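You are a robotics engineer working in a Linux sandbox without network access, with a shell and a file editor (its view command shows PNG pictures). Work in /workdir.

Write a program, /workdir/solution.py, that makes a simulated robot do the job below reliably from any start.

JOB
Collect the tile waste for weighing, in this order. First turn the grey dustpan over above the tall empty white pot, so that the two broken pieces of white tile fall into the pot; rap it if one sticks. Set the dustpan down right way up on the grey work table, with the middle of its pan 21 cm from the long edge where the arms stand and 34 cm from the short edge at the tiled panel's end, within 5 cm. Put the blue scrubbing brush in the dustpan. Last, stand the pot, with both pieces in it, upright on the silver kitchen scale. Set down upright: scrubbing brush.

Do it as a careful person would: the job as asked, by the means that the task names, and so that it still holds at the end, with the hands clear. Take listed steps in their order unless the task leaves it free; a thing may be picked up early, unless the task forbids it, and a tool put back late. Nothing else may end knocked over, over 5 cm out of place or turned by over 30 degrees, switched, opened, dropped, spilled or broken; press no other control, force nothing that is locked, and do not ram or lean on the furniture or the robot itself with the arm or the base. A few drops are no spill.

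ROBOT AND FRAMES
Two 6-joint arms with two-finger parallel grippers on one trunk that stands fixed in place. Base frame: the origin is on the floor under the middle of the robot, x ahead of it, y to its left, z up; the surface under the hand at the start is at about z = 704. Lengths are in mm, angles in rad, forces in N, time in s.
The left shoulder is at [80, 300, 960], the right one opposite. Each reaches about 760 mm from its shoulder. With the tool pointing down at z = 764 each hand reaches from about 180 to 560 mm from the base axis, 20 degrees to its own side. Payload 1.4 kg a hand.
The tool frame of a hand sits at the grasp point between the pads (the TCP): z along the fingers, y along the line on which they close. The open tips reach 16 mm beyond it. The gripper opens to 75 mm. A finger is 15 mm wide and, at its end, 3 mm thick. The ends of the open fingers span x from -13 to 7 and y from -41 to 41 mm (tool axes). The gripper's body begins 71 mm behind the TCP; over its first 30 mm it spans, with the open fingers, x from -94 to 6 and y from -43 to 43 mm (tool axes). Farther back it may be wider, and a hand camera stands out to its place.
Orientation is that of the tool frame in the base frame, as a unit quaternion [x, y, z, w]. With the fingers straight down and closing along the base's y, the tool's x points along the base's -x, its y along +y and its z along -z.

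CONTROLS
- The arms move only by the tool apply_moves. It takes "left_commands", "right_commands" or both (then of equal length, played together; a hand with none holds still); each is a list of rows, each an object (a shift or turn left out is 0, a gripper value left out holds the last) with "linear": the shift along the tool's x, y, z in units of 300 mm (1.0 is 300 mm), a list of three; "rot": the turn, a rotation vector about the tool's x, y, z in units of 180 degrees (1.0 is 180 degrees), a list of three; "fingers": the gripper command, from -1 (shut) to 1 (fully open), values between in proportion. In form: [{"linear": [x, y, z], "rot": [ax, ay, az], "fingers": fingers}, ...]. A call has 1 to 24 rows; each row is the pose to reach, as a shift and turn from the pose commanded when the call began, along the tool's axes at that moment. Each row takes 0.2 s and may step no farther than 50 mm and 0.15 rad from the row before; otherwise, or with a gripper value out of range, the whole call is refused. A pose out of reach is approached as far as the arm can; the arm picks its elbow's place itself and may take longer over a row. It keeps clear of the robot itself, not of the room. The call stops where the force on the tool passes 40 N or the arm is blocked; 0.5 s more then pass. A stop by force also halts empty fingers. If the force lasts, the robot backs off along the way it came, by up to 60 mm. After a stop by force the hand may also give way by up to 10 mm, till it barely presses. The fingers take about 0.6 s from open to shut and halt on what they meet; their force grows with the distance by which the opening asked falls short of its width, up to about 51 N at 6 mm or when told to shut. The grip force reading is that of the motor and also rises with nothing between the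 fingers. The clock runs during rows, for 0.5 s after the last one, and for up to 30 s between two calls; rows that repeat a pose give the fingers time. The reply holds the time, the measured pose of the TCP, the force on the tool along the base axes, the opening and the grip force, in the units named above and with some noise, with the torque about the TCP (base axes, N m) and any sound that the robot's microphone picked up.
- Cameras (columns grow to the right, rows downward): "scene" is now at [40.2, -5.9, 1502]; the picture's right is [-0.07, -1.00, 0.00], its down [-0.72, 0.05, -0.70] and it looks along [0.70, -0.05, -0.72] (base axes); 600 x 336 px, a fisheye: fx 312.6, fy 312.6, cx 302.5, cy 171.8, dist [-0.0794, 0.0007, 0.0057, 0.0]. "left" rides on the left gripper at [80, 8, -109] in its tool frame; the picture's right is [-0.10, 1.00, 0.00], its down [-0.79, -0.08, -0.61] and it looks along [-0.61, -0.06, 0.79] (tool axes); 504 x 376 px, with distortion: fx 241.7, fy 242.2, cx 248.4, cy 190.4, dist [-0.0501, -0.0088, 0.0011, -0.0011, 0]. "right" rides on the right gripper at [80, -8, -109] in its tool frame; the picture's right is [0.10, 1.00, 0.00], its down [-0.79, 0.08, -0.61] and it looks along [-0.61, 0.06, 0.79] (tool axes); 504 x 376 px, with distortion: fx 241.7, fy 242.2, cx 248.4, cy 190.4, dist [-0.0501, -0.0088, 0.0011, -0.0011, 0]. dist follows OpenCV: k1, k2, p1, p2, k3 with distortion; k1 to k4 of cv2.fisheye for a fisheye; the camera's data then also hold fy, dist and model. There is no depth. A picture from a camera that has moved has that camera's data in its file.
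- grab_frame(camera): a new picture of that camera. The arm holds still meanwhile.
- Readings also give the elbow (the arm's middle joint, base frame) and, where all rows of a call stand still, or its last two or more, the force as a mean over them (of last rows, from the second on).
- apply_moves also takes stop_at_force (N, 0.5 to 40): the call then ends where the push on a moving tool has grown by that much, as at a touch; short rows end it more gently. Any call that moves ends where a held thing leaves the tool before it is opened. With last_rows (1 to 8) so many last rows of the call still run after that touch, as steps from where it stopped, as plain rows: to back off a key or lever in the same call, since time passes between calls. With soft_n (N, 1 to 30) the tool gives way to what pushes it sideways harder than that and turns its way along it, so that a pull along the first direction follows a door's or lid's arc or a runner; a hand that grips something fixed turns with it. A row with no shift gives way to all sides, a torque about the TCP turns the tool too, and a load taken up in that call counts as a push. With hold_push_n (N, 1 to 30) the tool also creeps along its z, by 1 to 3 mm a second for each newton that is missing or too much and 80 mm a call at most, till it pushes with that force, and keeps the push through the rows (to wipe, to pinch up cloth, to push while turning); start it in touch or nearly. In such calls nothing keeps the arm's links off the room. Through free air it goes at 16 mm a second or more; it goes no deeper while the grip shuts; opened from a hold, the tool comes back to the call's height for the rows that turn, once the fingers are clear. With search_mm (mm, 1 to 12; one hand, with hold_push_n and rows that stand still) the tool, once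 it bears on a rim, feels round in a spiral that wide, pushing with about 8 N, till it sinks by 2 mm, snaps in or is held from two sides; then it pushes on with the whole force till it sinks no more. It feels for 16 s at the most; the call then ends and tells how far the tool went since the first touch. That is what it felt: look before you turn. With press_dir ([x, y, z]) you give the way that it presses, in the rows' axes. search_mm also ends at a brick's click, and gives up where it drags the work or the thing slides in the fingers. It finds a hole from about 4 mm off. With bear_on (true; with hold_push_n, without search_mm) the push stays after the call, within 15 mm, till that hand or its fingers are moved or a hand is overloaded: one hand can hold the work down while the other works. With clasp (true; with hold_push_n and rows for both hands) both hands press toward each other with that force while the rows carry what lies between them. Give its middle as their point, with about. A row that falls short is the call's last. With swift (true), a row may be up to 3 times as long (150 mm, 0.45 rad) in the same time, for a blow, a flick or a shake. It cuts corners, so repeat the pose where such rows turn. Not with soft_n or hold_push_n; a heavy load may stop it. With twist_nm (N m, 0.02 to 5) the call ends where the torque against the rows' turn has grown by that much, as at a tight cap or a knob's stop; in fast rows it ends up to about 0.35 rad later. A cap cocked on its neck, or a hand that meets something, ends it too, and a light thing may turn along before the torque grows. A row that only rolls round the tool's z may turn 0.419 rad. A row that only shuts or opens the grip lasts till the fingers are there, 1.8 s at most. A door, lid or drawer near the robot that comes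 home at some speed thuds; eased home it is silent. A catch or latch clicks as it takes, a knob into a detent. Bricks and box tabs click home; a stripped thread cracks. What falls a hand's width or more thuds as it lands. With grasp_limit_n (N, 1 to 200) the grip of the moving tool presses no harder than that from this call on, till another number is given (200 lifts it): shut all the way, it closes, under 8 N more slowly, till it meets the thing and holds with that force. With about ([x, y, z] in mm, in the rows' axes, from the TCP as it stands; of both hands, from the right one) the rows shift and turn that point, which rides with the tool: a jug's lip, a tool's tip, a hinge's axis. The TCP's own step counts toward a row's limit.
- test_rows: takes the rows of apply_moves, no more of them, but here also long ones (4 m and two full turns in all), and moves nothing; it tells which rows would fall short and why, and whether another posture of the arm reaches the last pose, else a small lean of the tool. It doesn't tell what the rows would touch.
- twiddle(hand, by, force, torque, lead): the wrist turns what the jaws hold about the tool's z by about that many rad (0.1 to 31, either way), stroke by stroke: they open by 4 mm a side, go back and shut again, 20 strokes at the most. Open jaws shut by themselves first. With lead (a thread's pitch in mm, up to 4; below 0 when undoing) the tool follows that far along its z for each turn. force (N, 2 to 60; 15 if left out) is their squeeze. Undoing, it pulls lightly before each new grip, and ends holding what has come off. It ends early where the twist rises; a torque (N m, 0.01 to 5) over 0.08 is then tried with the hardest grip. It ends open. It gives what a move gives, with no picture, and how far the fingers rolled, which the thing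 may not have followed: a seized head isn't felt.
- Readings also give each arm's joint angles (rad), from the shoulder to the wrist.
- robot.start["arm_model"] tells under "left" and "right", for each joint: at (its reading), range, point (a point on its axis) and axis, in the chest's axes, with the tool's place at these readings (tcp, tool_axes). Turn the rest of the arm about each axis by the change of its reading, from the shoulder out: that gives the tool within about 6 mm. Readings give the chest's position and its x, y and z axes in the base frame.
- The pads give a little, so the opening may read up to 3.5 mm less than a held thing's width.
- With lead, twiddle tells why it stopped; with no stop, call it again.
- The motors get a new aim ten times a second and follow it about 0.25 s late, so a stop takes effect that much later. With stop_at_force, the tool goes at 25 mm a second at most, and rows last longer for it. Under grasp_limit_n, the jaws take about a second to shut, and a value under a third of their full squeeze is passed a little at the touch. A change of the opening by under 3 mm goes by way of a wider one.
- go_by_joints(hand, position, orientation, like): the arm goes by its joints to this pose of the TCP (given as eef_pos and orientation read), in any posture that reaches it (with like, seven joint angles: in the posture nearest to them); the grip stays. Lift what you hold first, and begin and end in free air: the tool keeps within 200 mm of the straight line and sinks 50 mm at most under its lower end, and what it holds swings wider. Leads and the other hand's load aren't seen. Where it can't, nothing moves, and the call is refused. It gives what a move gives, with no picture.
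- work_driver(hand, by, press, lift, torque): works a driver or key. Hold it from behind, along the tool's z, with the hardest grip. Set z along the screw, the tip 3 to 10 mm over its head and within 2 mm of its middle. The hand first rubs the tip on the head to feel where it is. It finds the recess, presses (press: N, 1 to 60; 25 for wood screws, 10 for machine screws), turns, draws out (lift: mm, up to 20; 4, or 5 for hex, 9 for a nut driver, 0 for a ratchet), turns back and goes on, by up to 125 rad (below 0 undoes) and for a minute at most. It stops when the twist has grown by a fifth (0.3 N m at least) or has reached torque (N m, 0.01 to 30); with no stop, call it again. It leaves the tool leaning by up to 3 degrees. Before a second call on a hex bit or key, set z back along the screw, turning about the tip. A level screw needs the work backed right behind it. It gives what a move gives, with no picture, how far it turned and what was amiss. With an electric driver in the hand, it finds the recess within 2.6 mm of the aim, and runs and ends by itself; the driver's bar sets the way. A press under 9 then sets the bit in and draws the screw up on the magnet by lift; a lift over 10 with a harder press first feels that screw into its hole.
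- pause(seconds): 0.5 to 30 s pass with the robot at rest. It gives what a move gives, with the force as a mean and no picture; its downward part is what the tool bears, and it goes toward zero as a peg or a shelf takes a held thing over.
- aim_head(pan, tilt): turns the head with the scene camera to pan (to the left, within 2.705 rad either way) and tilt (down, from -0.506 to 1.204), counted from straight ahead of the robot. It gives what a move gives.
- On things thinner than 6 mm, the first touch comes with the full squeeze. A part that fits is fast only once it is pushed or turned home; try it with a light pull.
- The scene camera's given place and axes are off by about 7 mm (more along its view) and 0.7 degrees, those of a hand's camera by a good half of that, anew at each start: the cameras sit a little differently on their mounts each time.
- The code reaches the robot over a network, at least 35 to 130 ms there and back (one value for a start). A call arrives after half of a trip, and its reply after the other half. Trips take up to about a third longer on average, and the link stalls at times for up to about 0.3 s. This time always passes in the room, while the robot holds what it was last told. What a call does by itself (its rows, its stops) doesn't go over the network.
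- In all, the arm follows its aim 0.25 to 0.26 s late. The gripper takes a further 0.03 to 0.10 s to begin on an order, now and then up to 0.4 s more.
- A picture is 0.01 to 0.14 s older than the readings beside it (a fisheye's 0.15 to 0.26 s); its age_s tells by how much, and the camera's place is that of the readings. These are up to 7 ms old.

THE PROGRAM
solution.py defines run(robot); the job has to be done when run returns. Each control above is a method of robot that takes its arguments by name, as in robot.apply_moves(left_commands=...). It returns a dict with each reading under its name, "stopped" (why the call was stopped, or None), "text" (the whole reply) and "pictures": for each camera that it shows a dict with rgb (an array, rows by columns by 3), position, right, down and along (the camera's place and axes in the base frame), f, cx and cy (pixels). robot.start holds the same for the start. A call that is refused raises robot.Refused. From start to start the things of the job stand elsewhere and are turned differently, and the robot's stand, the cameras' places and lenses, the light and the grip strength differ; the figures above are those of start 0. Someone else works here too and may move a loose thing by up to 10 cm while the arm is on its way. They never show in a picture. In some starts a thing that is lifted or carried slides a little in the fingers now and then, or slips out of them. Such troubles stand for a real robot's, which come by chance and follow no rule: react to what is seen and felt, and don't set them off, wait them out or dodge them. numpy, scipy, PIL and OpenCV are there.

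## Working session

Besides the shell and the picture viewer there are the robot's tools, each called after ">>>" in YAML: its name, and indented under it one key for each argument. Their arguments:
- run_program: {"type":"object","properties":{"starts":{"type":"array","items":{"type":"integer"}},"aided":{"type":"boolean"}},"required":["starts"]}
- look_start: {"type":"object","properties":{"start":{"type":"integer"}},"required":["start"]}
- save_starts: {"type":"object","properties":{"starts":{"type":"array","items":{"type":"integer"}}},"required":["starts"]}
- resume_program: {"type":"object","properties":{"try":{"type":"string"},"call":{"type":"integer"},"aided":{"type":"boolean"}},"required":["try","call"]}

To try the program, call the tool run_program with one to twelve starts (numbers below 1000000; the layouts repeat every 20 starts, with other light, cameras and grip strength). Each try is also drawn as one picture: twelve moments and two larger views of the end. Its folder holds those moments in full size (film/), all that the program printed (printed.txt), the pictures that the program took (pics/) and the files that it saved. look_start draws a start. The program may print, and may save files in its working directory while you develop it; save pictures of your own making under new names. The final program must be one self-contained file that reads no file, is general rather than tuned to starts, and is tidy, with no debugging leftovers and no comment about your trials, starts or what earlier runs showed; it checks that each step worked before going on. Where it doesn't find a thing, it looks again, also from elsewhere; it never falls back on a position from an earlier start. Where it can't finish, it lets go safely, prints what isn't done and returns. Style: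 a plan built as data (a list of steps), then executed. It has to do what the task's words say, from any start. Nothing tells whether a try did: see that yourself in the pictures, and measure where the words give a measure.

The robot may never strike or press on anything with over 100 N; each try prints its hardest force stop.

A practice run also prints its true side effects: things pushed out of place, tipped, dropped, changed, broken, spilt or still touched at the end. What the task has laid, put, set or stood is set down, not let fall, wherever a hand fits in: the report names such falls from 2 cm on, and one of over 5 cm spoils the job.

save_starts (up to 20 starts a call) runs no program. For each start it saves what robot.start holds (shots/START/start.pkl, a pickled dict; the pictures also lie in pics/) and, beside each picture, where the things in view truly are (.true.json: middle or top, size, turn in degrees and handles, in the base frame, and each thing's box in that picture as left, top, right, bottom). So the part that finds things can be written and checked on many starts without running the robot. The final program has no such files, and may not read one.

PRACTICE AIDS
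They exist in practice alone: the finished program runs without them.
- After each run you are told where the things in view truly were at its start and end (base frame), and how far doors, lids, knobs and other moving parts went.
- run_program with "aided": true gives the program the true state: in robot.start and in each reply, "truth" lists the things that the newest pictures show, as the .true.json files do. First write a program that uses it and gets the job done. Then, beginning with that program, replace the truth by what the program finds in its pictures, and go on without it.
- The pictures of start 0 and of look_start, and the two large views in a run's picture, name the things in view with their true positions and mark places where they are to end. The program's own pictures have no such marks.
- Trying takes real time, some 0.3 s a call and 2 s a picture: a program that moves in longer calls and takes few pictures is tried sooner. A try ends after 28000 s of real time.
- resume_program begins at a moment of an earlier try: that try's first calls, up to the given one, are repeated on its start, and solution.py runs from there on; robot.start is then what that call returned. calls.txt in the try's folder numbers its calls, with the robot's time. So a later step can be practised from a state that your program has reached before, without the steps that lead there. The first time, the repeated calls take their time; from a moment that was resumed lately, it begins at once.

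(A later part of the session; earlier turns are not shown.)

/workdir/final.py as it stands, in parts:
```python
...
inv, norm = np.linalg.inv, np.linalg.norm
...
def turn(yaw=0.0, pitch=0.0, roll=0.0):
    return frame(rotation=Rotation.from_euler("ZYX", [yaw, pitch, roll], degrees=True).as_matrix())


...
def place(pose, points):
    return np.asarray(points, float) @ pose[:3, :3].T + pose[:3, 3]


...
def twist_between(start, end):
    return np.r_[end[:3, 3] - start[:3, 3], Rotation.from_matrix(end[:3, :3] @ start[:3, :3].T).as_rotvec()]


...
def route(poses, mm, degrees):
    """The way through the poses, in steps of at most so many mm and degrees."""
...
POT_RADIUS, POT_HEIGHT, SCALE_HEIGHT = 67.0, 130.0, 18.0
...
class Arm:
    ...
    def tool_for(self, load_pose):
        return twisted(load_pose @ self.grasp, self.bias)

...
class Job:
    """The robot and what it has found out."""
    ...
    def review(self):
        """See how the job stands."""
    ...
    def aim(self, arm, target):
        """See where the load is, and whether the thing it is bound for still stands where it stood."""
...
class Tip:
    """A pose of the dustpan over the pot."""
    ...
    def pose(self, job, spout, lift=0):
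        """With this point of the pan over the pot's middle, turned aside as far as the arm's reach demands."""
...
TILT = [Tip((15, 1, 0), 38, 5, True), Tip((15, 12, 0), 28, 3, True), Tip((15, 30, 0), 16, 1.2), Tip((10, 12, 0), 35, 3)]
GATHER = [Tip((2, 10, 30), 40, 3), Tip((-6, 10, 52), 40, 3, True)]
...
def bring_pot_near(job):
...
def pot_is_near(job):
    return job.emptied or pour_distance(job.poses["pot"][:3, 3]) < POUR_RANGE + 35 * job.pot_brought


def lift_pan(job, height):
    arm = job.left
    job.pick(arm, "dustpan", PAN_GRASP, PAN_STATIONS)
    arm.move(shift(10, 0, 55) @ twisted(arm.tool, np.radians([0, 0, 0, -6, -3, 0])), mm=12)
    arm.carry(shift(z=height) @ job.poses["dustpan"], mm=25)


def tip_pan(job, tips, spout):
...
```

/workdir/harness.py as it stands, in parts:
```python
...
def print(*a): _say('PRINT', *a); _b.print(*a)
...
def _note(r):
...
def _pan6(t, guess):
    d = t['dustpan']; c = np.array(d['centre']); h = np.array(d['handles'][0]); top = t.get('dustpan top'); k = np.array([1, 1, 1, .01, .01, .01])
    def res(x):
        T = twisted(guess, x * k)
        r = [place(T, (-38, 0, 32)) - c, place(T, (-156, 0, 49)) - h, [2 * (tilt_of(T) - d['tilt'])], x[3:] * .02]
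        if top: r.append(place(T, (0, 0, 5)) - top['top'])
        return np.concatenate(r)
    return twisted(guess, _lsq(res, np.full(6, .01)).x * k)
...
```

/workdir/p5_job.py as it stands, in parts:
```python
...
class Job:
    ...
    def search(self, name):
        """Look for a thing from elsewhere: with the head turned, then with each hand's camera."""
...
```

```bash
cd /workdir; cat > x33.py <<'E'
import glob,re,sys,pickle,numpy as np
np.set_printoptions(precision=0,suppress=True)
for r in sorted(sum([glob.glob('runs/'+p+'*') for p in sys.argv[1:]],[])):
    try: L=open(r+'/full.txt').read().split('\n'); G=pickle.load(open(r+'/log.pkl','rb'))
    except: continue
    S=[]; q=None
    for i,l in enumerate(L):
        m=re.search(r'TRUE pan \[(.*?)\] corner \[(.*?)\]',l)
        if not m: continue
        e,c=[np.array(g.split(),float) for g in m.groups()]
        k=re.search(r'quad in pan \[(.*?)\] pot \[(.*?)\]',l)
        k=[np.array(g.split(),float) for g in k.groups()] if k else None
        if k and abs(k[0][2])<20 and e[2]>45: q=k[0]
        S.append((e,c,L[i-1].count('thud'),q,k))
    T=[j for j,s in enumerate(S) if s[2] and s[0][2]>60]
    if not T: print(r[5:],'no thud'); continue
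    j=T[0]; a,b=S[j-1],S[j]; q=b[3]; yaw=np.radians((a[0][0]+b[0][0])/2); Y=np.array([[np.cos(yaw),np.sin(yaw),0],[-np.sin(yaw),np.cos(yaw),0],[0,0,1]])
    K={}; before=None; after=None; qa=None; ta=None
    for e in G:
        K.update(e['truth'])
        if 'tip_pan' in e['tag']: before=dict(K); after=None; qa=None
        elif before:
            if after is None and 'mixing pot' in e['truth']: after=e['truth']['mixing pot']
            if qa is None and 'quad' in e['truth']:
                qa=np.array(e['truth']['quad']['centre']); qt=e['truth']['quad']['tilt']; qa=qa-(after or before['mixing pot'])['centre'] if K['mixing pot']['centre'][2]<775 or qa[2]<725 and np.hypot(*(qa-K['mixing pot']['centre'])[:2])>60 else qa-K['mixing pot']['centre']
    p0=np.array(before['mixing pot']['centre']); t=before['tri']
    out=qa is not None and np.hypot(*qa[:2])>60
    print(r[5:],'OUT' if out else '   ','roll %.0f-%.0f pitch %.0f'%(a[0][2],b[0][2],b[0][1]),'cor',((a[1]+b[1])/2).round(),'d',(b[1]-a[1]),'q',q[:1],'thuds',[s[2] for s in S[j:j+3]],'tri',Y@(t['centre']-p0)+(0,0,65),t['tilt'],'potmove',(Y@(after['centre']-p0))[:2] if after else None,'quad',None if qa is None else (Y@qa+(0,0,65),qt))
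E
python3 x33.py 026 027 028 03 | sed -E 's/array//g; s/\. / /g; s/\.\]/]/g; s/\.,/,/g; s/ +/ /g'
```

```text
026_start109 roll 95-102 pitch 24 cor [24 42 22] d [-1 1 14] q [63] thuds [1, 0, 0] tri [6 3 8] 0 potmove [11 -3] quad (([ 23, -16, 34]), 90)
026_start110 roll 95-101 pitch 24 cor [39 36 20] d [14 1 17] q [63] thuds [1, 0, 0] tri [9 2 8] 0 potmove [ 1 -4] quad (([-5, 1, 15]), 0)
026_start111 roll 97-105 pitch 22 cor [48 48 27] d [ 4 5 12] q [62] thuds [1, 0, 0] tri [4 5 8] 0 potmove [ 5 -5] quad (([-8, 1, 15]), 0)
026_start112 roll 97-104 pitch 26 cor [50 48 35] d [12 4 18] q [62] thuds [1, 0, 0] tri [9 5 8] 0 potmove [ 7 -5] quad (([-12, 11, 15]), 0)
026_start116 roll 97-103 pitch 23 cor [48 44 26] d [ 9 -1 12] q [61] thuds [1, 0, 0] tri [-90 -37 190] 7 potmove [ 4 -3] quad (([ 6, -14, 15]), 11)
026_start117 roll 98-105 pitch 20 cor [58 53 36] d [ 9 6 18] q [63] thuds [1, 0, 0] tri [21 29 34] 112 potmove [ 4 -7] quad (([-9, -1, 8]), 0)
026_start118 roll 99-106 pitch 27 cor [42 31 18] d [-5 4 -1] q [64] thuds [1, 0, 0] tri [ 6 -3 8] 0 potmove [ 0 -5] quad (([ 3, 11, 15]), 0)
026_start119 roll 92-100 pitch 22 cor [42 38 20] d [ 2 1 -6] q [62] thuds [1, 0, 0] tri [ 4 -0 8] 0 potmove [ 0 -1] quad (([-2, -9, 15]), 0)
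026_start120 roll 97-105 pitch 18 cor [72 48 26] d [13 5 11] q [63] thuds [1, 0, 0] tri [3 3 8] 0 potmove [-1 -5] quad (([ 7, 12, 15]), 0)
026_start121 roll 94-102 pitch 21 cor [31 34 23] d [ 4 8 16] q [63] thuds [1, 0, 0] tri [ 7 -1 8] 0 potmove [ 6 -6] quad (([12, 9, 15]), 0)
026_start122 roll 95-102 pitch 24 cor [31 33 27] d [ 0 -4 4] q [64] thuds [1, 0, 0] tri [-74 -28 189] 7 potmove [ 4 -1] quad (([-13, -11, 15]), 180)
026_start123 roll 96-103 pitch 21 cor [68 61 17] d [19 -4 10] q [62] thuds [1, 0, 0] tri [ 2 -0 8] 0 potmove [-1 -3] quad (([ -4, -14, 15]), 0)
027_start119 roll 92-100 pitch 21 cor [42 36 22] d [0 4 1] q [63] thuds [1, 0, 0] tri [8 1 8] 0 potmove [ 2 -6] quad (([-13, -7, 15]), 180)
027_start121 roll 95-102 pitch 16 cor [60 39 40] d [15 4 3] q [62] thuds [1, 0, 0] tri [1 0 8] 0 potmove [-1 -3] quad (([-12, -11, 15]), 0)
027_start123 roll 96-103 pitch 22 cor [64 58 17] d [17 1 12] q [62] thuds [1, 0, 0] tri [3 0 8] 0 potmove [-3 -4] quad (([-19, 1, 15]), 0)
027_start124 no thud
028_start123 no thud
028_start125 roll 94-101 pitch 21 cor [40 30 30] d [3 3 3] q [63] thuds [1, 0, 0] tri [3 3 8] 0 potmove [ 1 -3] quad (([ 7, -37, 34]), 90)
028_start126 roll 95-103 pitch 21 cor [48 46 8] d [ 1 7 16] q [64] thuds [1, 0, 0] tri [4 1 8] 0 potmove [10 -5] quad (([-14, -2, 15]), 0)
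028_start127 roll 96-103 pitch 24 cor [53 45 26] d [ 2 4 11] q [63] thuds [2, 0, 0] tri [12 7 8] 0 potmove [ 5 -4] quad (([ 8, 18, 15]), 0)
028_start128 roll 96-103 pitch 21 cor [45 42 18] d [ 2 -1 7] q [63] thuds [1, 0, 0] tri [ 8 10 8] 0 potmove [ 5 -2] quad (([ 0, -15, 15]), 0)
028_start129 roll 96-103 pitch 18 cor [53 46 37] d [8 0 8] q [63] thuds [1, 0, 0] tri [7 7 8] 0 potmove [-0 -3] quad (([ -0, -16, 15]), 0)
028_start130 roll 95-102 pitch 19 cor [40 38 20] d [10 5 16] q [63] thuds [1, 0, 0] tri [1 0 8] 0 potmove [ 5 -3] quad (([ 8, 9, 15]), 0)
028_start131 roll 95-103 pitch 21 cor [44 44 16] d [13 9 15] q [63] thuds [1, 0, 0] tri [21 23 35] 90 potmove [ 1 -6] quad (([ -4, -12, 8]), 0)
028_start133 roll 96-105 pitch 27 cor [32 16 16] d [-14 15 -2] q [63] thuds [1, 0, 0] tri [-0 1 8] 180 potmove [ 6 -8] quad (([ -9, -12, 15]), 0)
028_start134 roll 93-102 pitch 21 cor [52 38 29] d [ 5 1 -6] q [62] thuds [1, 0, 0] tri [-66 -31 196] 8 potmove [-2 1] quad (([-29, 8, 34]), 90)
028_start135 roll 97-104 pitch 21 cor [48 44 32] d [ 1 -3 6] q [62] thuds [1, 0, 0] tri [-66 -24 188] 7 potmove [6 1] quad (([ 11, -12, 25]), 144)
028_start140 no thud
030_start141 roll 94-102 pitch 21 cor [40 36 23] d [ 7 1 12] q [62] thuds [1, 0, 0] tri [ 4 -0 8] 0 potmove [ 0 -1] quad (([-14, -7, 15]), 0)
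030_start142 roll 95-103 pitch 23 cor [30 35 30] d [ 6 6 15] q [63] thuds [1, 0, 0] tri [4 0 8] 0 potmove [ 4 -3] quad (([10, 12, 15]), 0)
030_start148 roll 96-104 pitch 16 cor [64 49 30] d [18 2 17] q [63] thuds [1, 0, 0] tri [ 4 -2 8] 0 potmove [-1 -2] quad (([-38, -10, 32]), 96)
031_start143 roll 96-103 pitch 21 cor [60 44 20] d [9 0 1] q [63] thuds [1, 0, 0] tri [2 4 8] 0 potmove [-1 -1] quad (([-10, -5, 15]), 0)
031_start144 roll 94-101 pitch 23 cor [32 32 24] d [-7 5 1] q [62] thuds [1, 0, 0] tri [8 4 8] 0 potmove [ 4 -5] quad (([-13, 0, 15]), 0)
031_start145 roll 94-102 pitch 25 cor [30 32 15] d [-2 7 4] q [63] thuds [2, 0, 0] tri [4 1 8] 0 potmove [ 1 -1] quad (([ 6, -6, 15]), 168)
031_start146 roll 96-104 pitch 22 cor [47 46 19] d [ 6 7 12] q [63] thuds [1, 0, 0] tri [13 -2 8] 0 potmove [ 1 -2] quad (([ -5, -12, 15]), 180)
031_start147 roll 97-104 pitch 21 cor [51 44 32] d [12 2 14] q [63] thuds [1, 0, 0] tri [2 6 8] 0 potmove [ 0 -1] quad (([ 2, -17, 15]), 0)
031_start149 roll 94-102 pitch 24 cor [30 32 16] d [ 4 2 11] q [63] thuds [1, 0, 0] tri [3 2 8] 0 potmove [ 3 -1] quad (([10, -9, 15]), 0)
031_start150 roll 94-101 pitch 20 cor [42 38 24] d [-1 1 6] q [62] thuds [1, 0, 0] tri [3 3 8] 0 potmove [10 -3] quad (([-12, -4, 15]), 0)
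031_start152 no thud
032_start160 roll 99-106 pitch 17 cor [66 50 40] d [ 5 -1 5] q [62] thuds [1, 0, 0] tri [ 3 -0 8] 0 potmove [-0 -1] quad (([ -4, -14, 15]), 12)
032_start161 roll 95-102 pitch 18 cor [53 46 30] d [ 8 -5 11] q [63] thuds [1, 0, 0] tri [13 -3 8] 0 potmove [ 5 -5] quad (([-9, -1, 15]), 180)
032_start162 roll 94-102 pitch 21 cor [44 40 26] d [15 5 -1] q [64] thuds [1, 0, 0] tri [3 3 8] 0 potmove [-5 -6] quad (([-2, -8, 15]), 0)
032_start163 roll 95-103 pitch 21 cor [66 46 10] d [10 5 15] q [62] thuds [1, 0, 0] tri [ 1 -1 8] 0 potmove [ 2 -5] quad (([ 9, -13, 14]), 11)
032_start164 no thud
032_start165 roll 95-102 pitch 19 cor [42 31 40] d [-4 4 6] q [63] thuds [1, 0, 0] tri [16 -8 12] 131 potmove [11 -6] quad (([-12, -4, 15]), 0)
032_start166 OUT roll 96-104 pitch 21 cor [58 45 33] d [0 0 4] q [61] thuds [1, 0, 0] tri [-66 -28 198] 8 potmove [2 1] quad (([ 46, -83, 14]), 163)
032_start167 roll 97-104 pitch 19 cor [64 48 24] d [21 -1 25] q [62] thuds [1, 0, 0] tri [28 30 34] 111 potmove [ 2 -7] quad (([-30, -11, 33]), 63)
032_start168 no thud
032_start169 roll 95-103 pitch 24 cor [31 40 15] d [-8 5 10] q [63] thuds [1, 0, 0] tri [5 2 8] 0 potmove [11 -2] quad (([-6, 7, 15]), 0)
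032_start170 roll 94-102 pitch 19 cor [48 32 22] d [13 -1 7] q [69] thuds [1, 0, 0] tri [27 33 35] 107 potmove [3 3] quad (([-13, 0, 8]), 0)
032_start171 roll 98-106 pitch 26 cor [46 48 26] d [-2 4 3] q [63] thuds [1, 0, 0] tri [10 -0 8] 0 potmove [ 5 -4] quad (([-9, -7, 15]), 180)
033_start160 no thud
033_start161 no thud
033_start163 no thud
033_start166 no thud
036_start160 no thud
036_start162 no thud
036_start166 no thud
037_start180 no thud
037_start181 roll 95-102 pitch 22 cor [46 52 22] d [-3 13 -4] q [63] thuds [1, 0, 0] tri [13 1 8] 0 potmove [ 5 -13] quad (([ -4, -15, 15]), 180)
037_start182 roll 93-101 pitch 21 cor [53 44 23] d [-2 3 -8] q [63] thuds [1, 0, 0] tri [10 1 8] 0 potmove [ 8 -3] quad (([ 0, -13, 15]), 180)
037_start183 OUT roll 95-103 pitch 21 cor [65 62 19] d [10 3 14] q [62] thuds [2, 0, 0] tri [7 2 8] 0 potmove [-2 -2] quad (([224, 25, 4]), 180)
037_start184 no thud
037_start185 roll 93-101 pitch 23 cor [42 45 12] d [-5 6 8] q [62] thuds [1, 0, 0] tri [ 4 -0 8] 0 potmove [ 7 -3] quad (([-13, -14, 15]), 0)
037_start186 roll 96-104 pitch 24 cor [56 58 25] d [-6 5 2] q [63] thuds [2, 0, 0] tri [-82 -28 194] 8 potmove [ 2 -2] quad (([-12, 8, 15]), 180)
037_start187 roll 96-104 pitch 23 cor [60 60 32] d [7 5 6] q [62] thuds [1, 0, 0] tri [24 -8 12] 121 potmove [ 2 -3] quad (([-19, -1, 14]), 170)
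037_start188 roll 96-104 pitch 21 cor [57 58 14] d [8 3 9] q [64] thuds [1, 0, 0] tri [-1 2 8] 180 potmove [ 0 -1] quad (([-15, 5, 15]), 171)
037_start189 roll 94-102 pitch 23 cor [47 48 30] d [-2 5 -1] q [63] thuds [1, 0, 0] tri [9 5 8] 0 potmove [ 3 -3] quad (([ -4, -10, 15]), 180)
037_start190 roll 94-102 pitch 20 cor [49 48 25] d [14 9 18] q [65] thuds [1, 0, 0] tri [8 8 8] 0 potmove [ 2 -2] quad (([ 2, -15, 15]), 11)
037_start191 no thud
038_start150 roll 94-102 pitch 21 cor [54 47 22] d [13 4 13] q [63] thuds [1, 0, 0] tri [ 6 -0 8] 0 potmove [6 4] quad (([-7, 17, 15]), 180)
038_start180 roll 95-102 pitch 23 cor [52 46 19] d [ 3 5 12] q [63] thuds [1, 0, 0] tri [3 4 8] 0 potmove [ 7 -7] quad (([-1, -3, 15]), 0)
038_start181 roll 96-103 pitch 14 cor [86 59 34] d [28 2 17] q [63] thuds [1, 0, 0] tri [4 1 8] 0 potmove [-9 -2] quad (([-13, -7, 15]), 0)
038_start185 roll 93-100 pitch 23 cor [42 40 25] d [-11 0 -2] q [62] thuds [1, 0, 0] tri [10 1 8] 0 potmove [ 6 -0] quad (([ 13, -20, 40]), 93)
038_start186 OUT roll 96-104 pitch 23 cor [59 58 24] d [8 3 9] q [62] thuds [1, 0, 0] tri [-2 2 8] 180 potmove [2 1] quad (([ 74, -55, 14]), 18)
038_start189 roll 95-102 pitch 22 cor [42 46 30] d [-5 4 11] q [62] thuds [1, 0, 0] tri [12 -8 8] 0 potmove [10 -4] quad (([-37, -9, 31]), 104)
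038_start191 roll 96-103 pitch 20 cor [66 57 22] d [ 9 -2 -5] q [62] thuds [1, 0, 0] tri [-84 -30 188] 7 potmove [0 0] quad (([ 4, -37, 27]), 90)
038_start200 roll 95-103 pitch 19 cor [62 56 32] d [ 2 5 11] q [62] thuds [1, 0, 0] tri [10 -1 8] 0 potmove [ 7 -3] quad (([39, -6, 38]), 77)
038_start201 no thud
038_start202 roll 95-102 pitch 25 cor [42 47 24] d [-5 2 7] q [63] thuds [1, 0, 0] tri [16 -0 11] 90 potmove [ 8 -5] quad (([-14, -19, 29]), 33)
038_start203 OUT roll 97-105 pitch 21 cor [77 67 22] d [10 2 9] q [62] thuds [1, 0, 0] tri [-102 -38 190] 8 potmove [0 0] quad (([178, -28, 4]), 0)
038_start204 roll 95-103 pitch 22 cor [47 48 22] d [0 4 7] q [63] thuds [1, 0, 0] tri [ 4 -1 8] 0 potmove [ 4 -5] quad (([-5, 7, 15]), 180)
```

```bash
cd /workdir; cat exp4.py; ls runs/033_start160 runs/034_start166 runs/036_start160; cat toy.py; cat toy4.py
```

```text
def run(robot):
    for k in range(8):
        r = robot.grab_frame(camera='scene'); t = _note(r)
        _b.print(r.get('time_s'), r['text'][:0], {n: (t[n]['centre'], t[n]['tilt']) for n in ('quad', 'tri', 'mixing pot') if n in t})
    r = robot.pause(seconds=0.5); _b.print(r['text'][-200:])
runs/033_start160:
calls.txt
film
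film.png
fly.npy
full.txt
log.pkl
pics
printed.txt
solution.py

runs/034_start166:
calls.txt
film
film.png
pics
printed.txt
solution.py

runs/036_start160:
calls.txt
film
film.png
full.txt
log.pkl
pics
printed.txt
solution.py
import mujoco, numpy as np
from scipy.spatial.transform import Rotation as R
np.set_printoptions(precision=0,suppress=True,linewidth=200)
def mesh(n,p): return f'<mesh name="{n}" vertex="{" ".join("%.5f"%(v/1000) for v in np.ravel(p))}"/>'
def model(mu=.4,pot=True,wall=(45,1)):
    w=[(x,y,z) for y in(-122,-119.5) for x,z in((-80,0),(-80,46),(-25,wall[0]),(133,wall[1]),(133,0))]
    ridge=[(x,y,z) for y in(-120,120) for x,z in((87,0),(87,8),(92,8),(133,1),(133,0))]
    quad=[(x,y,z) for z in(-4,4) for x,y in((23,30),(23,-30.5),(-22,-30.5),(-24,31))]
    ms=mesh('w',w)+mesh('r',ridge)+mesh('q',quad); g=''
    for i in range(24):
        a=np.array([i,i+1])*2*np.pi/24
        ms+=mesh(f'p{i}',[(r*np.cos(t),r*np.sin(t),z) for t in a for r,z in((67,0),(63.5,0),(54,-130),(51,-130))]); g+=f'<geom type="mesh" mesh="p{i}" contype="0" conaffinity="2"/>'
    g+='<geom type="plane" size="1 1 1" pos="0 0 -.128" contype="0" conaffinity="2"/>'
    return mujoco.MjModel.from_xml_string(f'''<mujoco><option timestep=".001" cone="elliptic" impratio="5"><flag multiccd="enable"/></option><default><geom friction="{mu} .005 .0001" solref=".005 1"/></default><asset>{ms}</asset><worldbody>{g if pot else ''}
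<body name="m" mocap="true"/><body name="pan"><freejoint/><inertial pos="0 0 0" mass="5" diaginertia=".1 .1 .1"/><geom type="box" size=".1 .122 .003" pos="0.0 0 0" contype="0" conaffinity="2"/><geom type="mesh" mesh="w" contype="0" conaffinity="2"/><geom type="mesh" mesh="r" contype="0" conaffinity="2"/></body>
<body name="q"><freejoint/><geom type="mesh" mesh="q" density="2200" contype="2" conaffinity="0"/></body></worldbody><equality><weld body1="m" body2="pan" solref=".01 1"/></equality></mujoco>''')
QUAD=np.array([(x,y,z) for z in(-4,4) for x,y in((23,30),(23,-30.5),(-22,-30.5),(-24,31))],float)
def pose(pitch,roll,corner):
    r=R.from_euler('ZYX',[0,pitch,roll],degrees=True); return (np.array(corner)-r.apply((133,-122,1)))/1000,r
def sim(m,keys,corner,shake=0,rng=np.random.default_rng(0),trace=False):
    d=mujoco.MjData(m); p,r=pose(*keys[0][1:],corner)
    d.qpos[:3]=p; d.qpos[3:7]=r.as_quat(scalar_first=True); d.qpos[7:10]=p+r.apply((63.8,-88.8,7.1))/1000; d.qpos[10:14]=d.qpos[3:7]
    K=np.array(keys,float); ph=rng.uniform(0,6,(2,3)); out=[]
    for k in range(int(K[-1,0]*1000)+800):
        t=k/1000
        if k%5==0:
            pi,ro=np.interp(t,K[:,0],K[:,1]),np.interp(t,K[:,0],K[:,2])
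            p,r=pose(pi,ro,corner+shake*min(1,t)*np.sin(t*np.array([11,13,9])+ph[0])); d.mocap_pos[0]=p; d.mocap_quat[0]=r.as_quat(scalar_first=True)
        mujoco.mj_step(m,d)
        if k%5==0: out.append(np.r_[t,ro,d.qpos[7:10]*1000,d.qpos[10:14],d.qvel[6:9]*1000])
        if d.qpos[9]<-.1: break
    return np.array(out)
KEYS=[(0,16,86),(.3,16,88),(1.5,18,96),(3,21,104),(4.5,26,112),(6,35,119)]
if __name__=='__main__':
    for mu in(.2,.3,.4,.6):
        o=sim(model(mu,False),KEYS,np.array((48,42,25.)))
        print('mu',mu,'roll',o[-1,1])
        for row in o[-44::4]:
            P=R.from_quat(row[5:9],scalar_first=True).apply(QUAD)+row[2:5]
            print('  ',row[2:5],'v',row[9:12],'lo',P.min(0),'hi',P.max(0),'rmax %.0f'%np.hypot(*P[:,:2].T).max())
import mujoco, numpy as np
from toy import *
src=open('toy2.py').read(); exec(src[src.index('def margin'):src.index('for mu in')])
rng=np.random.default_rng(1)
for mu,mr in((.32,.32),(.32,.03),(.22,.22)):
    m=model(mu,False); k=[i for i in range(m.ngeom) if m.geom_dataid[i]==1][0]; m.geom_priority[k]=1; m.geom_friction[k,0]=mr
    for pitch in(8,12,16,19,22,26):
        out=[]
        for _ in range(8):
            o=sim(m,[(0,pitch,86),(.3,pitch,88),(1.5,pitch,96),(3,pitch,104),(4.5,pitch,112),(6,pitch,119)],np.array((60,55,25.)),shake=rng.uniform(0,3),rng=rng)
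            p=margin(o,QUAD)
            if len(p): c,r=centre(p); out.append((o[-1,1],*c,r))
        out=np.array(out); print(mu,mr,pitch,len(out),'roll,x,y,r mean',out.mean(0),'max',out.max(0),'min',out.min(0))
```

```bash
cd /workdir; sed -n '/^def run(robot):/,$p' runs/033_start160/solution.py | tail -42; python3 - <<'E'
import numpy as np
np.set_printoptions(precision=0,suppress=True,linewidth=200)
for s in (160,161,163,166):
    a=np.load(f'runs/033_start{s}/fly.npy'); print(s,a.shape)
    k=[i for i in range(len(a)) if i==0 or np.abs(a[i,6:]-a[i-1,6:]).max()>3]
    print(a[k][-14:])
E
```

```text
    if 'find' not in _who(): _say('    fit', n, 'q %.2f sh %.2f' % (q, view.share(shape, T)), T[:3, 3], Rotation.from_matrix(T[:3, :3]).as_euler('ZYX', degrees=True), 'moved', (T - guess)[:3, 3], '%.1f' % apart(T, guess)[1])
    return T, q
_find = Job.find
def _f(s, view, name, *a, **k):
    T = _find(s, view, name, *a, **k)
    _say('    find', name, None if T is None else (T[:3, 3], round(yaw_of(T))), sorted([round(float(f[4]), 2) for f in _L[-1]['fits'] if f[0] == name])[::-1][:5]); return T
Job.find = _f
_pin = pieces_in
def pieces_in(view, pan):
    p = _pin(view, pan); _L[-1]['pan'] = pan; _say('    pieces', np.array(p).round().tolist()); return p
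_run = run
def run(robot):
    try: _run(_Spy(robot))
    finally: _pk.dump(_L, open('log.pkl', 'wb'))

# the quad in flight
def _fly(robot):
    job = Job(robot); job.review()
    if not pot_is_near(job): bring_pot_near(job); job.review()
    arm = job.left; lift_pan(job, POT_HEIGHT + 45); job.aim(arm, "pot")
    tip_pan(job, TILT, (150, job.pieces[0][1] - 4, 0)); tip_pan(job, GATHER, (88, -122, 10))
    spout = (88, -122, 42)
    tip_pan(job, TURN_OVER[:1], spout)
    arm.carry(TURN_OVER[1].pose(job, spout), degrees=2.5)
    way = route([arm.tool_for(t.pose(job, spout)) for t in TURN_OVER[1:]], 30, 1.5)
    out = []
    def rec(r):
        t = _note(r)
        if 'quad' not in t or 'dustpan' not in t: return False
        T = _pan6(t, arm.tool @ inv(arm.grasp)); e = Rotation.from_matrix(T[:3, :3]).as_euler('ZYX', degrees=True); Y = turn(-e[0])
        rim = np.array(_K['mixing pot']['centre']) + (0, 0, 65); c = place(T, (133, -122, 1)); q = t['quad']
        out.append(np.r_[r.get('time_s', -1), e[1:], place(Y, c - rim), place(Y, q['centre'] - c), q['tilt'], q['yaw'] - e[0], place(inv(T), q['centre'])])
        return q['centre'][2] < rim[2] - 80
    for a, b in zip(way, way[1:]):
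        t = twist_between(np.eye(4), inv(a) @ b)
        r = robot.apply_moves(left_commands=[{"linear": list(t[:3] / 300), "rot": list(t[3:] / np.pi)}]); job.readings.update(r)
        done = rec(r)
        for _ in range(4):
            done = rec(robot.test_rows(left_commands=[{"linear": [0, 0, 0]}])) or done
        if done: break
    np.save('fly.npy', np.array(out))
_run = _fly
160 (30, 14)
[[  65.   13.   90.   61.   49.   35.  -61.   -8.   48.   90.  209.   63.  -90.    9.]
 [  66.   14.   91.   60.   49.   30.  -60.   -7.   49.   91.  148.   63.  -89.    8.]
 [  68.   14.   92.   61.   48.   31.  -60.   -7.   49.   92.  126.   63.  -89.    7.]
 [  69.   14.   94.   63.   50.   33.  -60.  -10.   48.   94.  118.   63.  -89.    8.]
 [  70.   14.   95.   66.   50.   34.  -60.  -10.   49.   95.  110.   62.  -88.    8.]
 [  72.   15.   96.   66.   49.   35.  -59.  -11.   48.   98.  104.   63.  -89.    9.]
 [  -1.   15.   96.   65.   50.   34.  -59.  -16.   49.  108.   95.   63.  -88.   14.]
 [  -1.   15.   96.   65.   50.   34.  -61.  -41.   24.  165.   81.   68. -110.   41.]
 [  -1.   15.   96.   65.   50.   34.  -60.  -69. -110.   29.  -41.  104. -235.   82.]
 [  -1.   15.   96.   65.   51.   34.  -81.  -59. -149.    8.  -53.   94. -279.   78.]]
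161 (35, 14)
[[  96.   12.   88.   54.   41.   47.  -63.   -6.   47.   88.  -66.   62.  -89.    8.]
 [  98.   13.   91.   54.   43.   42.  -61.   -7.   48.   91.   98.   62.  -88.    8.]
 [ 100.   13.   92.   55.   44.   40.  -61.   -8.   48.   92.  104.   63.  -89.    8.]
 [ 101.   13.   93.   59.   44.   43.  -62.   -8.   47.   93.   98.   62.  -89.    7.]
 [ 102.   13.   95.   61.   46.   43.  -61.  -10.   49.   95.   94.   63.  -88.    8.]
 [ 104.   13.   96.   63.   47.   44.  -61.  -19.   47.  110.   89.   63.  -89.   16.]
 [  -1.   13.   96.   63.   47.   44.  -63.  -40.   26.  164.   81.   66. -107.   39.]
 [  -1.   13.   96.   63.   47.   44.  -63.  -63.  -70.   55.  -23.   88. -197.   73.]
 [  -1.   13.   96.   63.   50.   44.  -60.  -48. -149.   15.  -56.  109. -275.   66.]
 [  -1.   13.   96.   62.   48.   44.  -59.  -35. -159.    0.  -59.  112. -286.   54.]]
163 (20, 14)
[[ 102.   13.   92.   84.   73.   29.  -61.   -9.   47.   92.  103.   63.  -90.    9.]
 [ 103.   13.   94.   87.   74.   32.  -61.  -11.   46.   93.   94.   63.  -90.   10.]
 [ 104.   13.   95.   90.   74.   33.  -61.  -10.   48.   95.   91.   63.  -88.    8.]
 [ 105.   13.   96.   91.   73.   34.  -61.  -17.   46.  107.   89.   63.  -89.   14.]
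 [  -1.   13.   96.   91.   73.   34.  -62.  -31.   39.  137.   85.   64.  -94.   30.]
 [  -1.   13.   96.   92.   73.   35.  -65.  -53.  -13.  118.   58.   73. -143.   56.]
 [  -1.   12.   96.   94.   72.   36.  -72.  -72. -126.   44.  -49.   90. -252.   88.]
 [  -1.   12.   96.   94.   72.   36. -112.  -90. -127.  137.  -23.   51. -260.  106.]]
166 (20, 14)
[[  65.   10.   93.   84.   64.   50.  -64.  -10.   43.   93.   42.   63.  -90.    9.]
 [  66.   10.   94.   87.   63.   50.  -64.   -9.   44.   94.   56.   62.  -89.    8.]
 [  68.   10.   95.   90.   63.   54.  -65.  -10.   43.   95.   64.   62.  -90.    8.]
 [  -1.   10.   95.   90.   62.   53.  -65.   -9.   46.   95.   60.   62.  -88.    7.]
 [  69.   10.   97.   90.   65.   54.  -65.  -26.   41.  124.   82.   62.  -90.   23.]
 [  -1.   10.   97.   90.   65.   54.  -67.  -60.  -39.   91.   24.   74. -165.   67.]
 [  -1.   10.   97.   90.   65.   54.  -95.  -76. -145.   32.  -13.   65. -271.   97.]
 [  -1.   10.   97.   93.   67.   54. -106.  -83. -165.    6.  -38.   58. -292.  105.]
 [  -1.   10.   97.   93.   67.   54. -106.  -81. -169.    0.  -38.   59. -296.  105.]]
```

```bash
cd /workdir; cat > exp5.py <<'E'

# the quad in flight, steeper pitch
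def _fly(robot):
    job = Job(robot); job.review()
    if not pot_is_near(job): bring_pot_near(job); job.review()
    arm = job.left; lift_pan(job, POT_HEIGHT + 45); job.aim(arm, "pot")
    tip_pan(job, TILT, (168, job.pieces[0][1] - 4, 0)); tip_pan(job, GATHER, (88, -122, 10))
    spout = (76, -122, 54)
    T = [Tip((-12, 14, 72), 28, 3, True), Tip((-9, 19, 87), 22, 2.5), Tip((-6, 21, 92), 20, 1.5), Tip((-4, 22, 96), 20, 1.5), Tip((0, 24, 103), 20, 1)]
    tip_pan(job, T[:3], spout)
    way = route([arm.tool_for(t.pose(job, spout)) for t in T[2:]], 30, 2.0)
    out = []
    def rec(r):
        t = _note(r)
        if 'quad' not in t or 'dustpan' not in t: return False
        T = _pan6(t, arm.tool @ inv(arm.grasp)); e = Rotation.from_matrix(T[:3, :3]).as_euler('ZYX', degrees=True); Y = turn(-e[0])
        rim = np.array(_K['mixing pot']['centre']) + (0, 0, 65); c = place(T, (133, -122, 1)); q = t['quad']
        out.append(np.r_[r.get('time_s', -1), e[1:], place(Y, c - rim), place(Y, q['centre'] - c), q['tilt'], q['yaw'] - e[0], place(inv(T), q['centre'])])
        return q['centre'][2] < rim[2] - 80
    for a, b in zip(way, way[1:]):
        t = twist_between(np.eye(4), inv(a) @ b)
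        r = robot.apply_moves(left_commands=[{"linear": list(t[:3] / 300), "rot": list(t[3:] / np.pi)}]); job.readings.update(r)
        done = rec(r)
        for _ in range(7):
            done = rec(robot.test_rows(left_commands=[{"linear": [0, 0, 0]}])) or done
        if done: break
    np.save('fly.npy', np.array(out))
_run = _fly
E
cat final.py harness.py exp5.py > solution.py; cat > fly.py <<'E'
import numpy as np,glob,sys
np.set_printoptions(precision=0,suppress=True,linewidth=200)
for f in sorted(glob.glob(f'runs/{sys.argv[1]}*/fly.npy')):
    a=np.load(f); print(f,a.shape)
    if not len(a): continue
    k=[i for i in range(len(a)) if i==0 or np.abs(a[i,[9,11,12,13]]-a[i-1,[9,11,12,13]]).max()>2]
    for r in a[k][-9:]: print('  ',' '.join('%d'%v for v in r[1:3].round()),'| cor',' '.join('%d'%v for v in r[3:6].round()),'| rel',' '.join('%d'%v for v in r[6:9].round()),'| t',int(r[9]),'| pan',' '.join('%d'%v for v in r[11:].round()))
E
```

```text
(no output)
```

>>> run_program:
  starts: [160,164,166,171,186,185]
  aided: true

```text
start 160: the program ran to its end; ended at 67 s after 57 calls; force stops 0; side effects: dustpan tipped; dustpan is still touched; picture: runs/039_start160/film.png
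truly, at the start (base frame, mm): dustpan middle [442.0, 205.0, 736.0], turned 0.0 degrees; mixing pot middle [442.0, -35.0, 769.0], turned -3.0 degrees; broken tile piece middle [550.0, 162.0, 714.0], turned -90.0 degrees; broken tile piece middle [462.0, 170.0, 711.0], turned -90.0 degrees; work table front strip top [380.0, -20.0, 704.0], turned -90.0 degrees; scrubbing brush middle [342.0, 474.0, 746.0], turned -160.0 degrees; dustpan top [480.0, 205.0, 709.0], turned 0.0 degrees; kitchen scale pan top [398.0, -265.0, 722.0], turned -90.0 degrees; kitchen scale middle [380.0, -265.0, 713.0], turned -90.0 degrees; kitchen scale tare button middle [294.0, -320.0, 723.0], slid to -0.0 (shut 0.0, open 2.0); rubber mallet middle [600.0, -175.0, 733.0], turned -87.0 degrees; tiling sponge middle [630.0, 475.0, 727.0]; notched spreader middle [600.0, -574.0, 739.0], turned -86.0 degrees; suction lifter middle [380.0, -690.0, 760.0], turned -90.0 degrees
truly, at the end (base frame, mm): dustpan middle [409.0, -7.0, 1036.0], turned -45.0 degrees; mixing pot middle [445.0, -44.0, 769.0], turned -4.0 degrees; work table front strip top [380.0, -20.0, 704.0], turned -90.0 degrees; scrubbing brush middle [342.0, 474.0, 746.0], turned -160.0 degrees; kitchen scale pan top [398.0, -265.0, 722.0], turned -90.0 degrees; lifter lever middle [359.0, -690.0, 766.0], turned to 48.0 degrees (shut 48.0, open 0.0); suction lifter middle [380.0, -690.0, 760.0], turned -90.0 degrees; grout float middle [380.0, -870.0, 739.0], turned -98.0 degrees
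truly, parts that move: kitchen scale tare button slides from 0 (shut) to 2 (open) mm: -0 at the start, -0 to -0 on the way, -0 at the end; lifter lever turns from 48 (shut) to 0 (open) degrees: 48 at the start, 48 to 48 on the way, 48 at the end

start 164: the program ran to its end; ended at 67 s after 51 calls; force stops 0; side effects: dustpan tipped; dustpan is still touched; picture: runs/039_start164/film.png
truly, at the start (base frame, mm): dustpan middle [476.0, 150.0, 736.0], turned 0.0 degrees; mixing pot middle [442.0, -82.0, 769.0], turned 146.0 degrees; broken tile piece middle [584.0, 107.0, 714.0], turned -90.0 degrees; broken tile piece middle [496.0, 115.0, 711.0], turned -90.0 degrees; work table front strip top [380.0, -20.0, 704.0], turned -90.0 degrees; scrubbing brush middle [354.0, 495.0, 746.0], turned 179.0 degrees; dustpan top [514.0, 150.0, 709.0], turned 0.0 degrees; kitchen scale pan top [432.0, -320.0, 722.0], turned -90.0 degrees; kitchen scale middle [414.0, -320.0, 713.0], turned -90.0 degrees; kitchen scale tare button middle [328.0, -375.0, 723.0], slid to -0.0 (shut 0.0, open 2.0); rubber mallet middle [634.0, -230.0, 733.0], turned -87.0 degrees; tiling sponge middle [630.0, 475.0, 727.0]; notched spreader middle [600.0, -574.0, 739.0], turned -86.0 degrees; suction lifter middle [380.0, -690.0, 760.0], turned -90.0 degrees
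truly, at the end (base frame, mm): dustpan middle [416.0, -41.0, 1036.0], turned -46.0 degrees; mixing pot middle [442.0, -85.0, 769.0], turned 145.0 degrees; work table front strip top [380.0, -20.0, 704.0], turned -90.0 degrees; kitchen scale pan top [432.0, -320.0, 722.0], turned -90.0 degrees; lifter lever middle [359.0, -690.0, 766.0], turned to 48.0 degrees (shut 48.0, open 0.0); suction lifter middle [380.0, -690.0, 760.0], turned -90.0 degrees; grout float middle [380.0, -870.0, 739.0], turned -98.0 degrees; kitchen scale middle [414.0, -320.0, 713.0], turned -90.0 degrees; notched spreader middle [600.0, -574.0, 739.0], turned -86.0 degrees
truly, parts that move: kitchen scale tare button slides from 0 (shut) to 2 (open) mm: -0 at the start, -0 to -0 on the way, -0 at the end; lifter lever turns from 48 (shut) to 0 (open) degrees: 48 at the start, 48 to 48 on the way, 48 at the end

start 166: the program ran to its end; ended at 74 s after 61 calls; force stops 0; side effects: dustpan tipped; dustpan is still touched; picture: runs/039_start166/film.png
truly, at the start (base frame, mm): dustpan middle [542.0, 197.0, 736.0], turned 0.0 degrees; mixing pot middle [498.0, -72.0, 769.0], turned 143.0 degrees; broken tile piece middle [650.0, 154.0, 714.0], turned -90.0 degrees; broken tile piece middle [562.0, 162.0, 711.0], turned -90.0 degrees; work table front strip top [480.0, -70.0, 704.0], turned -90.0 degrees; scrubbing brush middle [509.0, 456.0, 746.0], turned 118.0 degrees; dustpan top [580.0, 197.0, 709.0], turned 0.0 degrees; kitchen scale pan top [498.0, -273.0, 722.0], turned -90.0 degrees; kitchen scale tare button middle [394.0, -328.0, 723.0], slid to -0.0 (shut 0.0, open 2.0); kitchen scale middle [480.0, -273.0, 713.0], turned -90.0 degrees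; rubber mallet middle [700.0, -183.0, 733.0], turned -87.0 degrees; tiling sponge middle [730.0, 425.0, 727.0]
truly, at the end (base frame, mm): dustpan middle [487.0, -38.0, 1022.0], turned -42.0 degrees; mixing pot middle [501.0, -72.0, 769.0], turned 143.0 degrees; scrubbing brush middle [509.0, 456.0, 746.0], turned 118.0 degrees; kitchen scale pan top [498.0, -273.0, 722.0], turned -90.0 degrees; lifter lever middle [459.0, -740.0, 766.0], turned to 48.0 degrees (shut 48.0, open 0.0); suction lifter middle [480.0, -740.0, 760.0], turned -90.0 degrees
truly, parts that move: kitchen scale tare button slides from 0 (shut) to 2 (open) mm: -0 at the start, -0 to -0 on the way, -0 at the end; lifter lever turns from 48 (shut) to 0 (open) degrees: 48 at the start, 48 to 48 on the way, 48 at the end

start 171: the program ran to its end; ended at 75 s after 71 calls; force stops 0; side effects: dustpan tipped; dustpan is still touched; picture: runs/039_start171/film.png
truly, at the start (base frame, mm): dustpan middle [492.0, 197.0, 736.0], turned 0.0 degrees; mixing pot middle [478.0, -55.0, 769.0], turned -155.0 degrees; broken tile piece middle [600.0, 154.0, 714.0], turned -90.0 degrees; broken tile piece middle [512.0, 162.0, 711.0], turned -90.0 degrees; work table front strip top [430.0, -20.0, 704.0], turned -90.0 degrees; scrubbing brush middle [388.0, 485.0, 746.0], turned 135.0 degrees; dustpan top [530.0, 197.0, 709.0], turned 0.0 degrees; kitchen scale pan top [448.0, -273.0, 722.0], turned -90.0 degrees; kitchen scale tare button middle [344.0, -328.0, 723.0], slid to -0.0 (shut 0.0, open 2.0); kitchen scale middle [430.0, -273.0, 713.0], turned -90.0 degrees; rubber mallet middle [650.0, -183.0, 733.0], turned -87.0 degrees; tiling sponge middle [680.0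, 475.0, 727.0]; notched spreader middle [650.0, -574.0, 739.0], turned -86.0 degrees; lifter lever middle [409.0, -690.0, 766.0], turned to 48.0 degrees (shut 48.0, open 0.0); suction lifter middle [430.0, -690.0, 760.0], turned -90.0 degrees
truly, at the end (base frame, mm): dustpan middle [453.0, -26.0, 1033.0], turned -42.0 degrees; mixing pot middle [479.0, -61.0, 769.0], turned -159.0 degrees; broken tile piece middle [493.0, -62.0, 712.0], turned -119.0 degrees; work table front strip top [430.0, -20.0, 704.0], turned -90.0 degrees; scrubbing brush middle [388.0, 485.0, 746.0], turned 135.0 degrees; kitchen scale pan top [448.0, -273.0, 722.0], turned -90.0 degrees; lifter lever middle [409.0, -690.0, 766.0], turned to 48.0 degrees (shut 48.0, open 0.0); suction lifter middle [430.0, -690.0, 760.0], turned -90.0 degrees; grout float middle [430.0, -870.0, 739.0], turned -98.0 degrees
truly, parts that move: kitchen scale tare button slides from 0 (shut) to 2 (open) mm: -0 at the start, -0 to -0 on the way, -0 at the end; lifter lever turns from 48 (shut) to 0 (open) degrees: 48 at the start, 48 to 48 on the way, 48 at the end

start 186: the program ran to its end; ended at 70 s after 52 calls; force stops 0; side effects: dustpan tipped; dustpan is still touched; picture: runs/039_start186/film.png
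truly, at the start (base frame, mm): dustpan middle [542.0, 197.0, 736.0], turned 0.0 degrees; mixing pot middle [498.0, -72.0, 769.0], turned 143.0 degrees; broken tile piece middle [650.0, 154.0, 714.0], turned -90.0 degrees; broken tile piece middle [562.0, 162.0, 711.0], turned -90.0 degrees; work table front strip top [480.0, -70.0, 704.0], turned -90.0 degrees; scrubbing brush middle [509.0, 456.0, 746.0], turned 118.0 degrees; dustpan top [580.0, 197.0, 709.0], turned 0.0 degrees; kitchen scale pan top [498.0, -273.0, 722.0], turned -90.0 degrees; kitchen scale tare button middle [394.0, -328.0, 723.0], slid to -0.0 (shut 0.0, open 2.0); kitchen scale middle [480.0, -273.0, 713.0], turned -90.0 degrees; rubber mallet middle [700.0, -183.0, 733.0], turned -87.0 degrees; tiling sponge middle [730.0, 425.0, 727.0]
truly, at the end (base frame, mm): dustpan middle [475.0, -36.0, 1032.0], turned -48.0 degrees; mixing pot middle [498.0, -78.0, 769.0], turned 151.0 degrees; scrubbing brush middle [509.0, 456.0, 746.0], turned 118.0 degrees; dustpan top [519.0, -45.0, 1019.0], turned -48.0 degrees; kitchen scale pan top [498.0, -273.0, 722.0], turned -90.0 degrees; lifter lever middle [459.0, -740.0, 766.0], turned to 48.0 degrees (shut 48.0, open 0.0); suction lifter middle [480.0, -740.0, 760.0], turned -90.0 degrees
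truly, parts that move: kitchen scale tare button slides from 0 (shut) to 2 (open) mm: -0 at the start, -0 to -0 on the way, -0 at the end; lifter lever turns from 48 (shut) to 0 (open) degrees: 48 at the start, 48 to 48 on the way, 48 at the end

start 185: the program ran to its end; ended at 74 s after 79 calls; force stops 0; side effects: dustpan tipped; dustpan is still touched; picture: runs/039_start185/film.png
truly, at the start (base frame, mm): dustpan middle [442.0, 256.0, 736.0], turned 0.0 degrees; mixing pot middle [429.0, -19.0, 769.0], turned -42.0 degrees; broken tile piece middle [550.0, 213.0, 714.0], turned -90.0 degrees; broken tile piece middle [462.0, 221.0, 711.0], turned -90.0 degrees; work table front strip top [380.0, -20.0, 704.0], turned -90.0 degrees; scrubbing brush middle [503.0, 505.0, 746.0], turned 85.0 degrees; dustpan top [480.0, 256.0, 709.0], turned 0.0 degrees; kitchen scale pan top [398.0, -214.0, 722.0], turned -90.0 degrees; kitchen scale middle [380.0, -214.0, 713.0], turned -90.0 degrees; kitchen scale tare button middle [294.0, -269.0, 723.0], slid to -0.0 (shut 0.0, open 2.0); rubber mallet middle [600.0, -124.0, 733.0], turned -87.0 degrees; tiling sponge middle [630.0, 475.0, 727.0]; notched spreader middle [600.0, -574.0, 739.0], turned -86.0 degrees; lifter lever middle [359.0, -690.0, 766.0], turned to 48.0 degrees (shut 48.0, open 0.0); suction lifter middle [380.0, -690.0, 760.0], turned -90.0 degrees
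truly, at the end (base frame, mm): dustpan middle [387.0, 13.0, 1027.0], turned -42.0 degrees; mixing pot middle [436.0, -28.0, 769.0], turned -43.0 degrees; work table front strip top [380.0, -20.0, 704.0], turned -90.0 degrees; scrubbing brush middle [503.0, 505.0, 746.0], turned 85.0 degrees; kitchen scale pan top [398.0, -214.0, 722.0], turned -90.0 degrees; lifter lever middle [359.0, -690.0, 766.0], turned to 48.0 degrees (shut 48.0, open 0.0); suction lifter middle [380.0, -690.0, 760.0], turned -90.0 degrees; grout float middle [380.0, -870.0, 739.0], turned -98.0 degrees; notched spreader middle [600.0, -574.0, 739.0], turned -86.0 degrees
truly, parts that move: kitchen scale tare button slides from 0 (shut) to 2 (open) mm: -0 at the start, -0 to -0 on the way, -0 at the end; lifter lever turns from 48 (shut) to 0 (open) degrees: 48 at the start, 48 to 48 on the way, 48 at the end
```

```bash
cd /workdir; python3 fly.py 039
```

```text
runs/039_start160/fly.npy (24, 14)
   20 94 | cor 63 44 32 | rel -55 -9 54 | t 94 | pan 63 -89 7
   20 97 | cor 69 47 38 | rel -55 -12 53 | t 97 | pan 63 -89 9
   20 99 | cor 70 46 34 | rel -52 -16 53 | t 104 | pan 66 -89 12
   20 99 | cor 70 46 34 | rel -43 -35 38 | t 143 | pan 80 -96 33
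   20 99 | cor 68 47 32 | rel -39 -64 -82 | t 80 | pan 125 -202 77
   20 99 | cor 68 49 34 | rel -52 -76 -129 | t 94 | pan 129 -249 96
   20 99 | cor 68 49 34 | rel -54 -74 -129 | t 99 | pan 127 -250 95
   20 99 | cor 68 49 34 | rel -61 -69 -131 | t 115 | pan 122 -254 90
runs/039_start164/fly.npy (16, 14)
   19 95 | cor 69 57 33 | rel -55 -10 53 | t 95 | pan 63 -89 8
   19 97 | cor 75 58 36 | rel -55 -13 53 | t 99 | pan 64 -88 10
   19 97 | cor 75 58 36 | rel -51 -18 51 | t 100 | pan 69 -88 14
   19 97 | cor 75 58 36 | rel -42 -25 46 | t 103 | pan 79 -89 22
   19 97 | cor 75 58 36 | rel -18 -44 10 | t 120 | pan 113 -113 44
   19 97 | cor 75 59 36 | rel 6 -58 -38 | t 131 | pan 151 -149 63
   19 97 | cor 74 59 36 | rel 34 -72 -82 | t 6 | pan 192 -178 81
   19 97 | cor 74 59 36 | rel 43 -103 -116 | t 149 | pan 211 -203 116
   19 97 | cor 74 59 36 | rel 31 -134 -128 | t 109 | pan 204 -214 148
runs/039_start166/fly.npy (24, 14)
   19 96 | cor 82 69 19 | rel -55 -12 53 | t 95 | pan 64 -89 9
   19 100 | cor 90 66 22 | rel -50 -22 50 | t 110 | pan 69 -89 18
   19 100 | cor 90 66 22 | rel -29 -56 -12 | t 139 | pan 110 -134 60
   19 100 | cor 90 66 22 | rel -8 -65 -26 | t 150 | pan 134 -139 70
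   19 100 | cor 91 66 23 | rel 5 -67 -140 | t 2 | pan 183 -240 89
   19 100 | cor 91 66 23 | rel 19 -70 -149 | t 2 | pan 199 -244 93
runs/039_start171/fly.npy (32, 14)
   23 94 | cor 60 55 20 | rel -54 -10 56 | t 94 | pan 62 -90 9
   24 100 | cor 64 57 19 | rel -24 -50 -8 | t 131 | pan 114 -130 53
   24 100 | cor 62 57 23 | rel -63 -80 -99 | t 151 | pan 115 -223 100
   24 100 | cor 65 59 22 | rel -65 -75 -133 | t 163 | pan 127 -255 100
   24 100 | cor 66 60 24 | rel -67 -77 -139 | t 179 | pan 128 -261 103
   23 100 | cor 69 60 26 | rel -69 -77 -141 | t 180 | pan 125 -264 103
runs/039_start185/fly.npy (40, 14)
   21 92 | cor 53 46 21 | rel -55 -8 55 | t 92 | pan 62 -90 8
   23 100 | cor 56 47 20 | rel -47 -21 53 | t 105 | pan 69 -89 16
   23 100 | cor 56 47 20 | rel -33 -35 39 | t 114 | pan 87 -93 32
   23 100 | cor 55 47 19 | rel -20 -49 -10 | t 121 | pan 118 -130 52
   23 100 | cor 51 48 19 | rel -32 -54 -60 | t 72 | pan 128 -179 66
   23 100 | cor 47 49 18 | rel -54 -58 -112 | t 99 | pan 128 -234 79
   23 100 | cor 47 48 20 | rel -68 -65 -119 | t 132 | pan 118 -245 88
   23 100 | cor 48 48 20 | rel -59 -59 -123 | t 148 | pan 127 -246 82
   23 100 | cor 48 48 20 | rel -54 -55 -134 | t 176 | pan 136 -255 79
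runs/039_start186/fly.npy (16, 14)
   24 95 | cor 59 58 24 | rel -51 -11 57 | t 94 | pan 63 -89 9
   24 98 | cor 60 57 20 | rel -13 -28 36 | t 100 | pan 107 -91 25
   24 98 | cor 61 57 21 | rel 32 -46 -42 | t 133 | pan 180 -141 50
   24 98 | cor 61 57 21 | rel 51 -43 -93 | t 118 | pan 218 -180 52
   24 98 | cor 61 57 21 | rel 42 -21 -115 | t 120 | pan 218 -206 33
   24 98 | cor 61 57 21 | rel 19 -38 -119 | t 137 | pan 199 -217 52
   24 98 | cor 61 58 21 | rel 15 -35 -142 | t 173 | pan 205 -240 52
   24 98 | cor 61 58 21 | rel 15 -36 -146 | t 177 | pan 207 -243 54
   24 98 | cor 61 58 21 | rel 15 -37 -147 | t 180 | pan 207 -244 54
```

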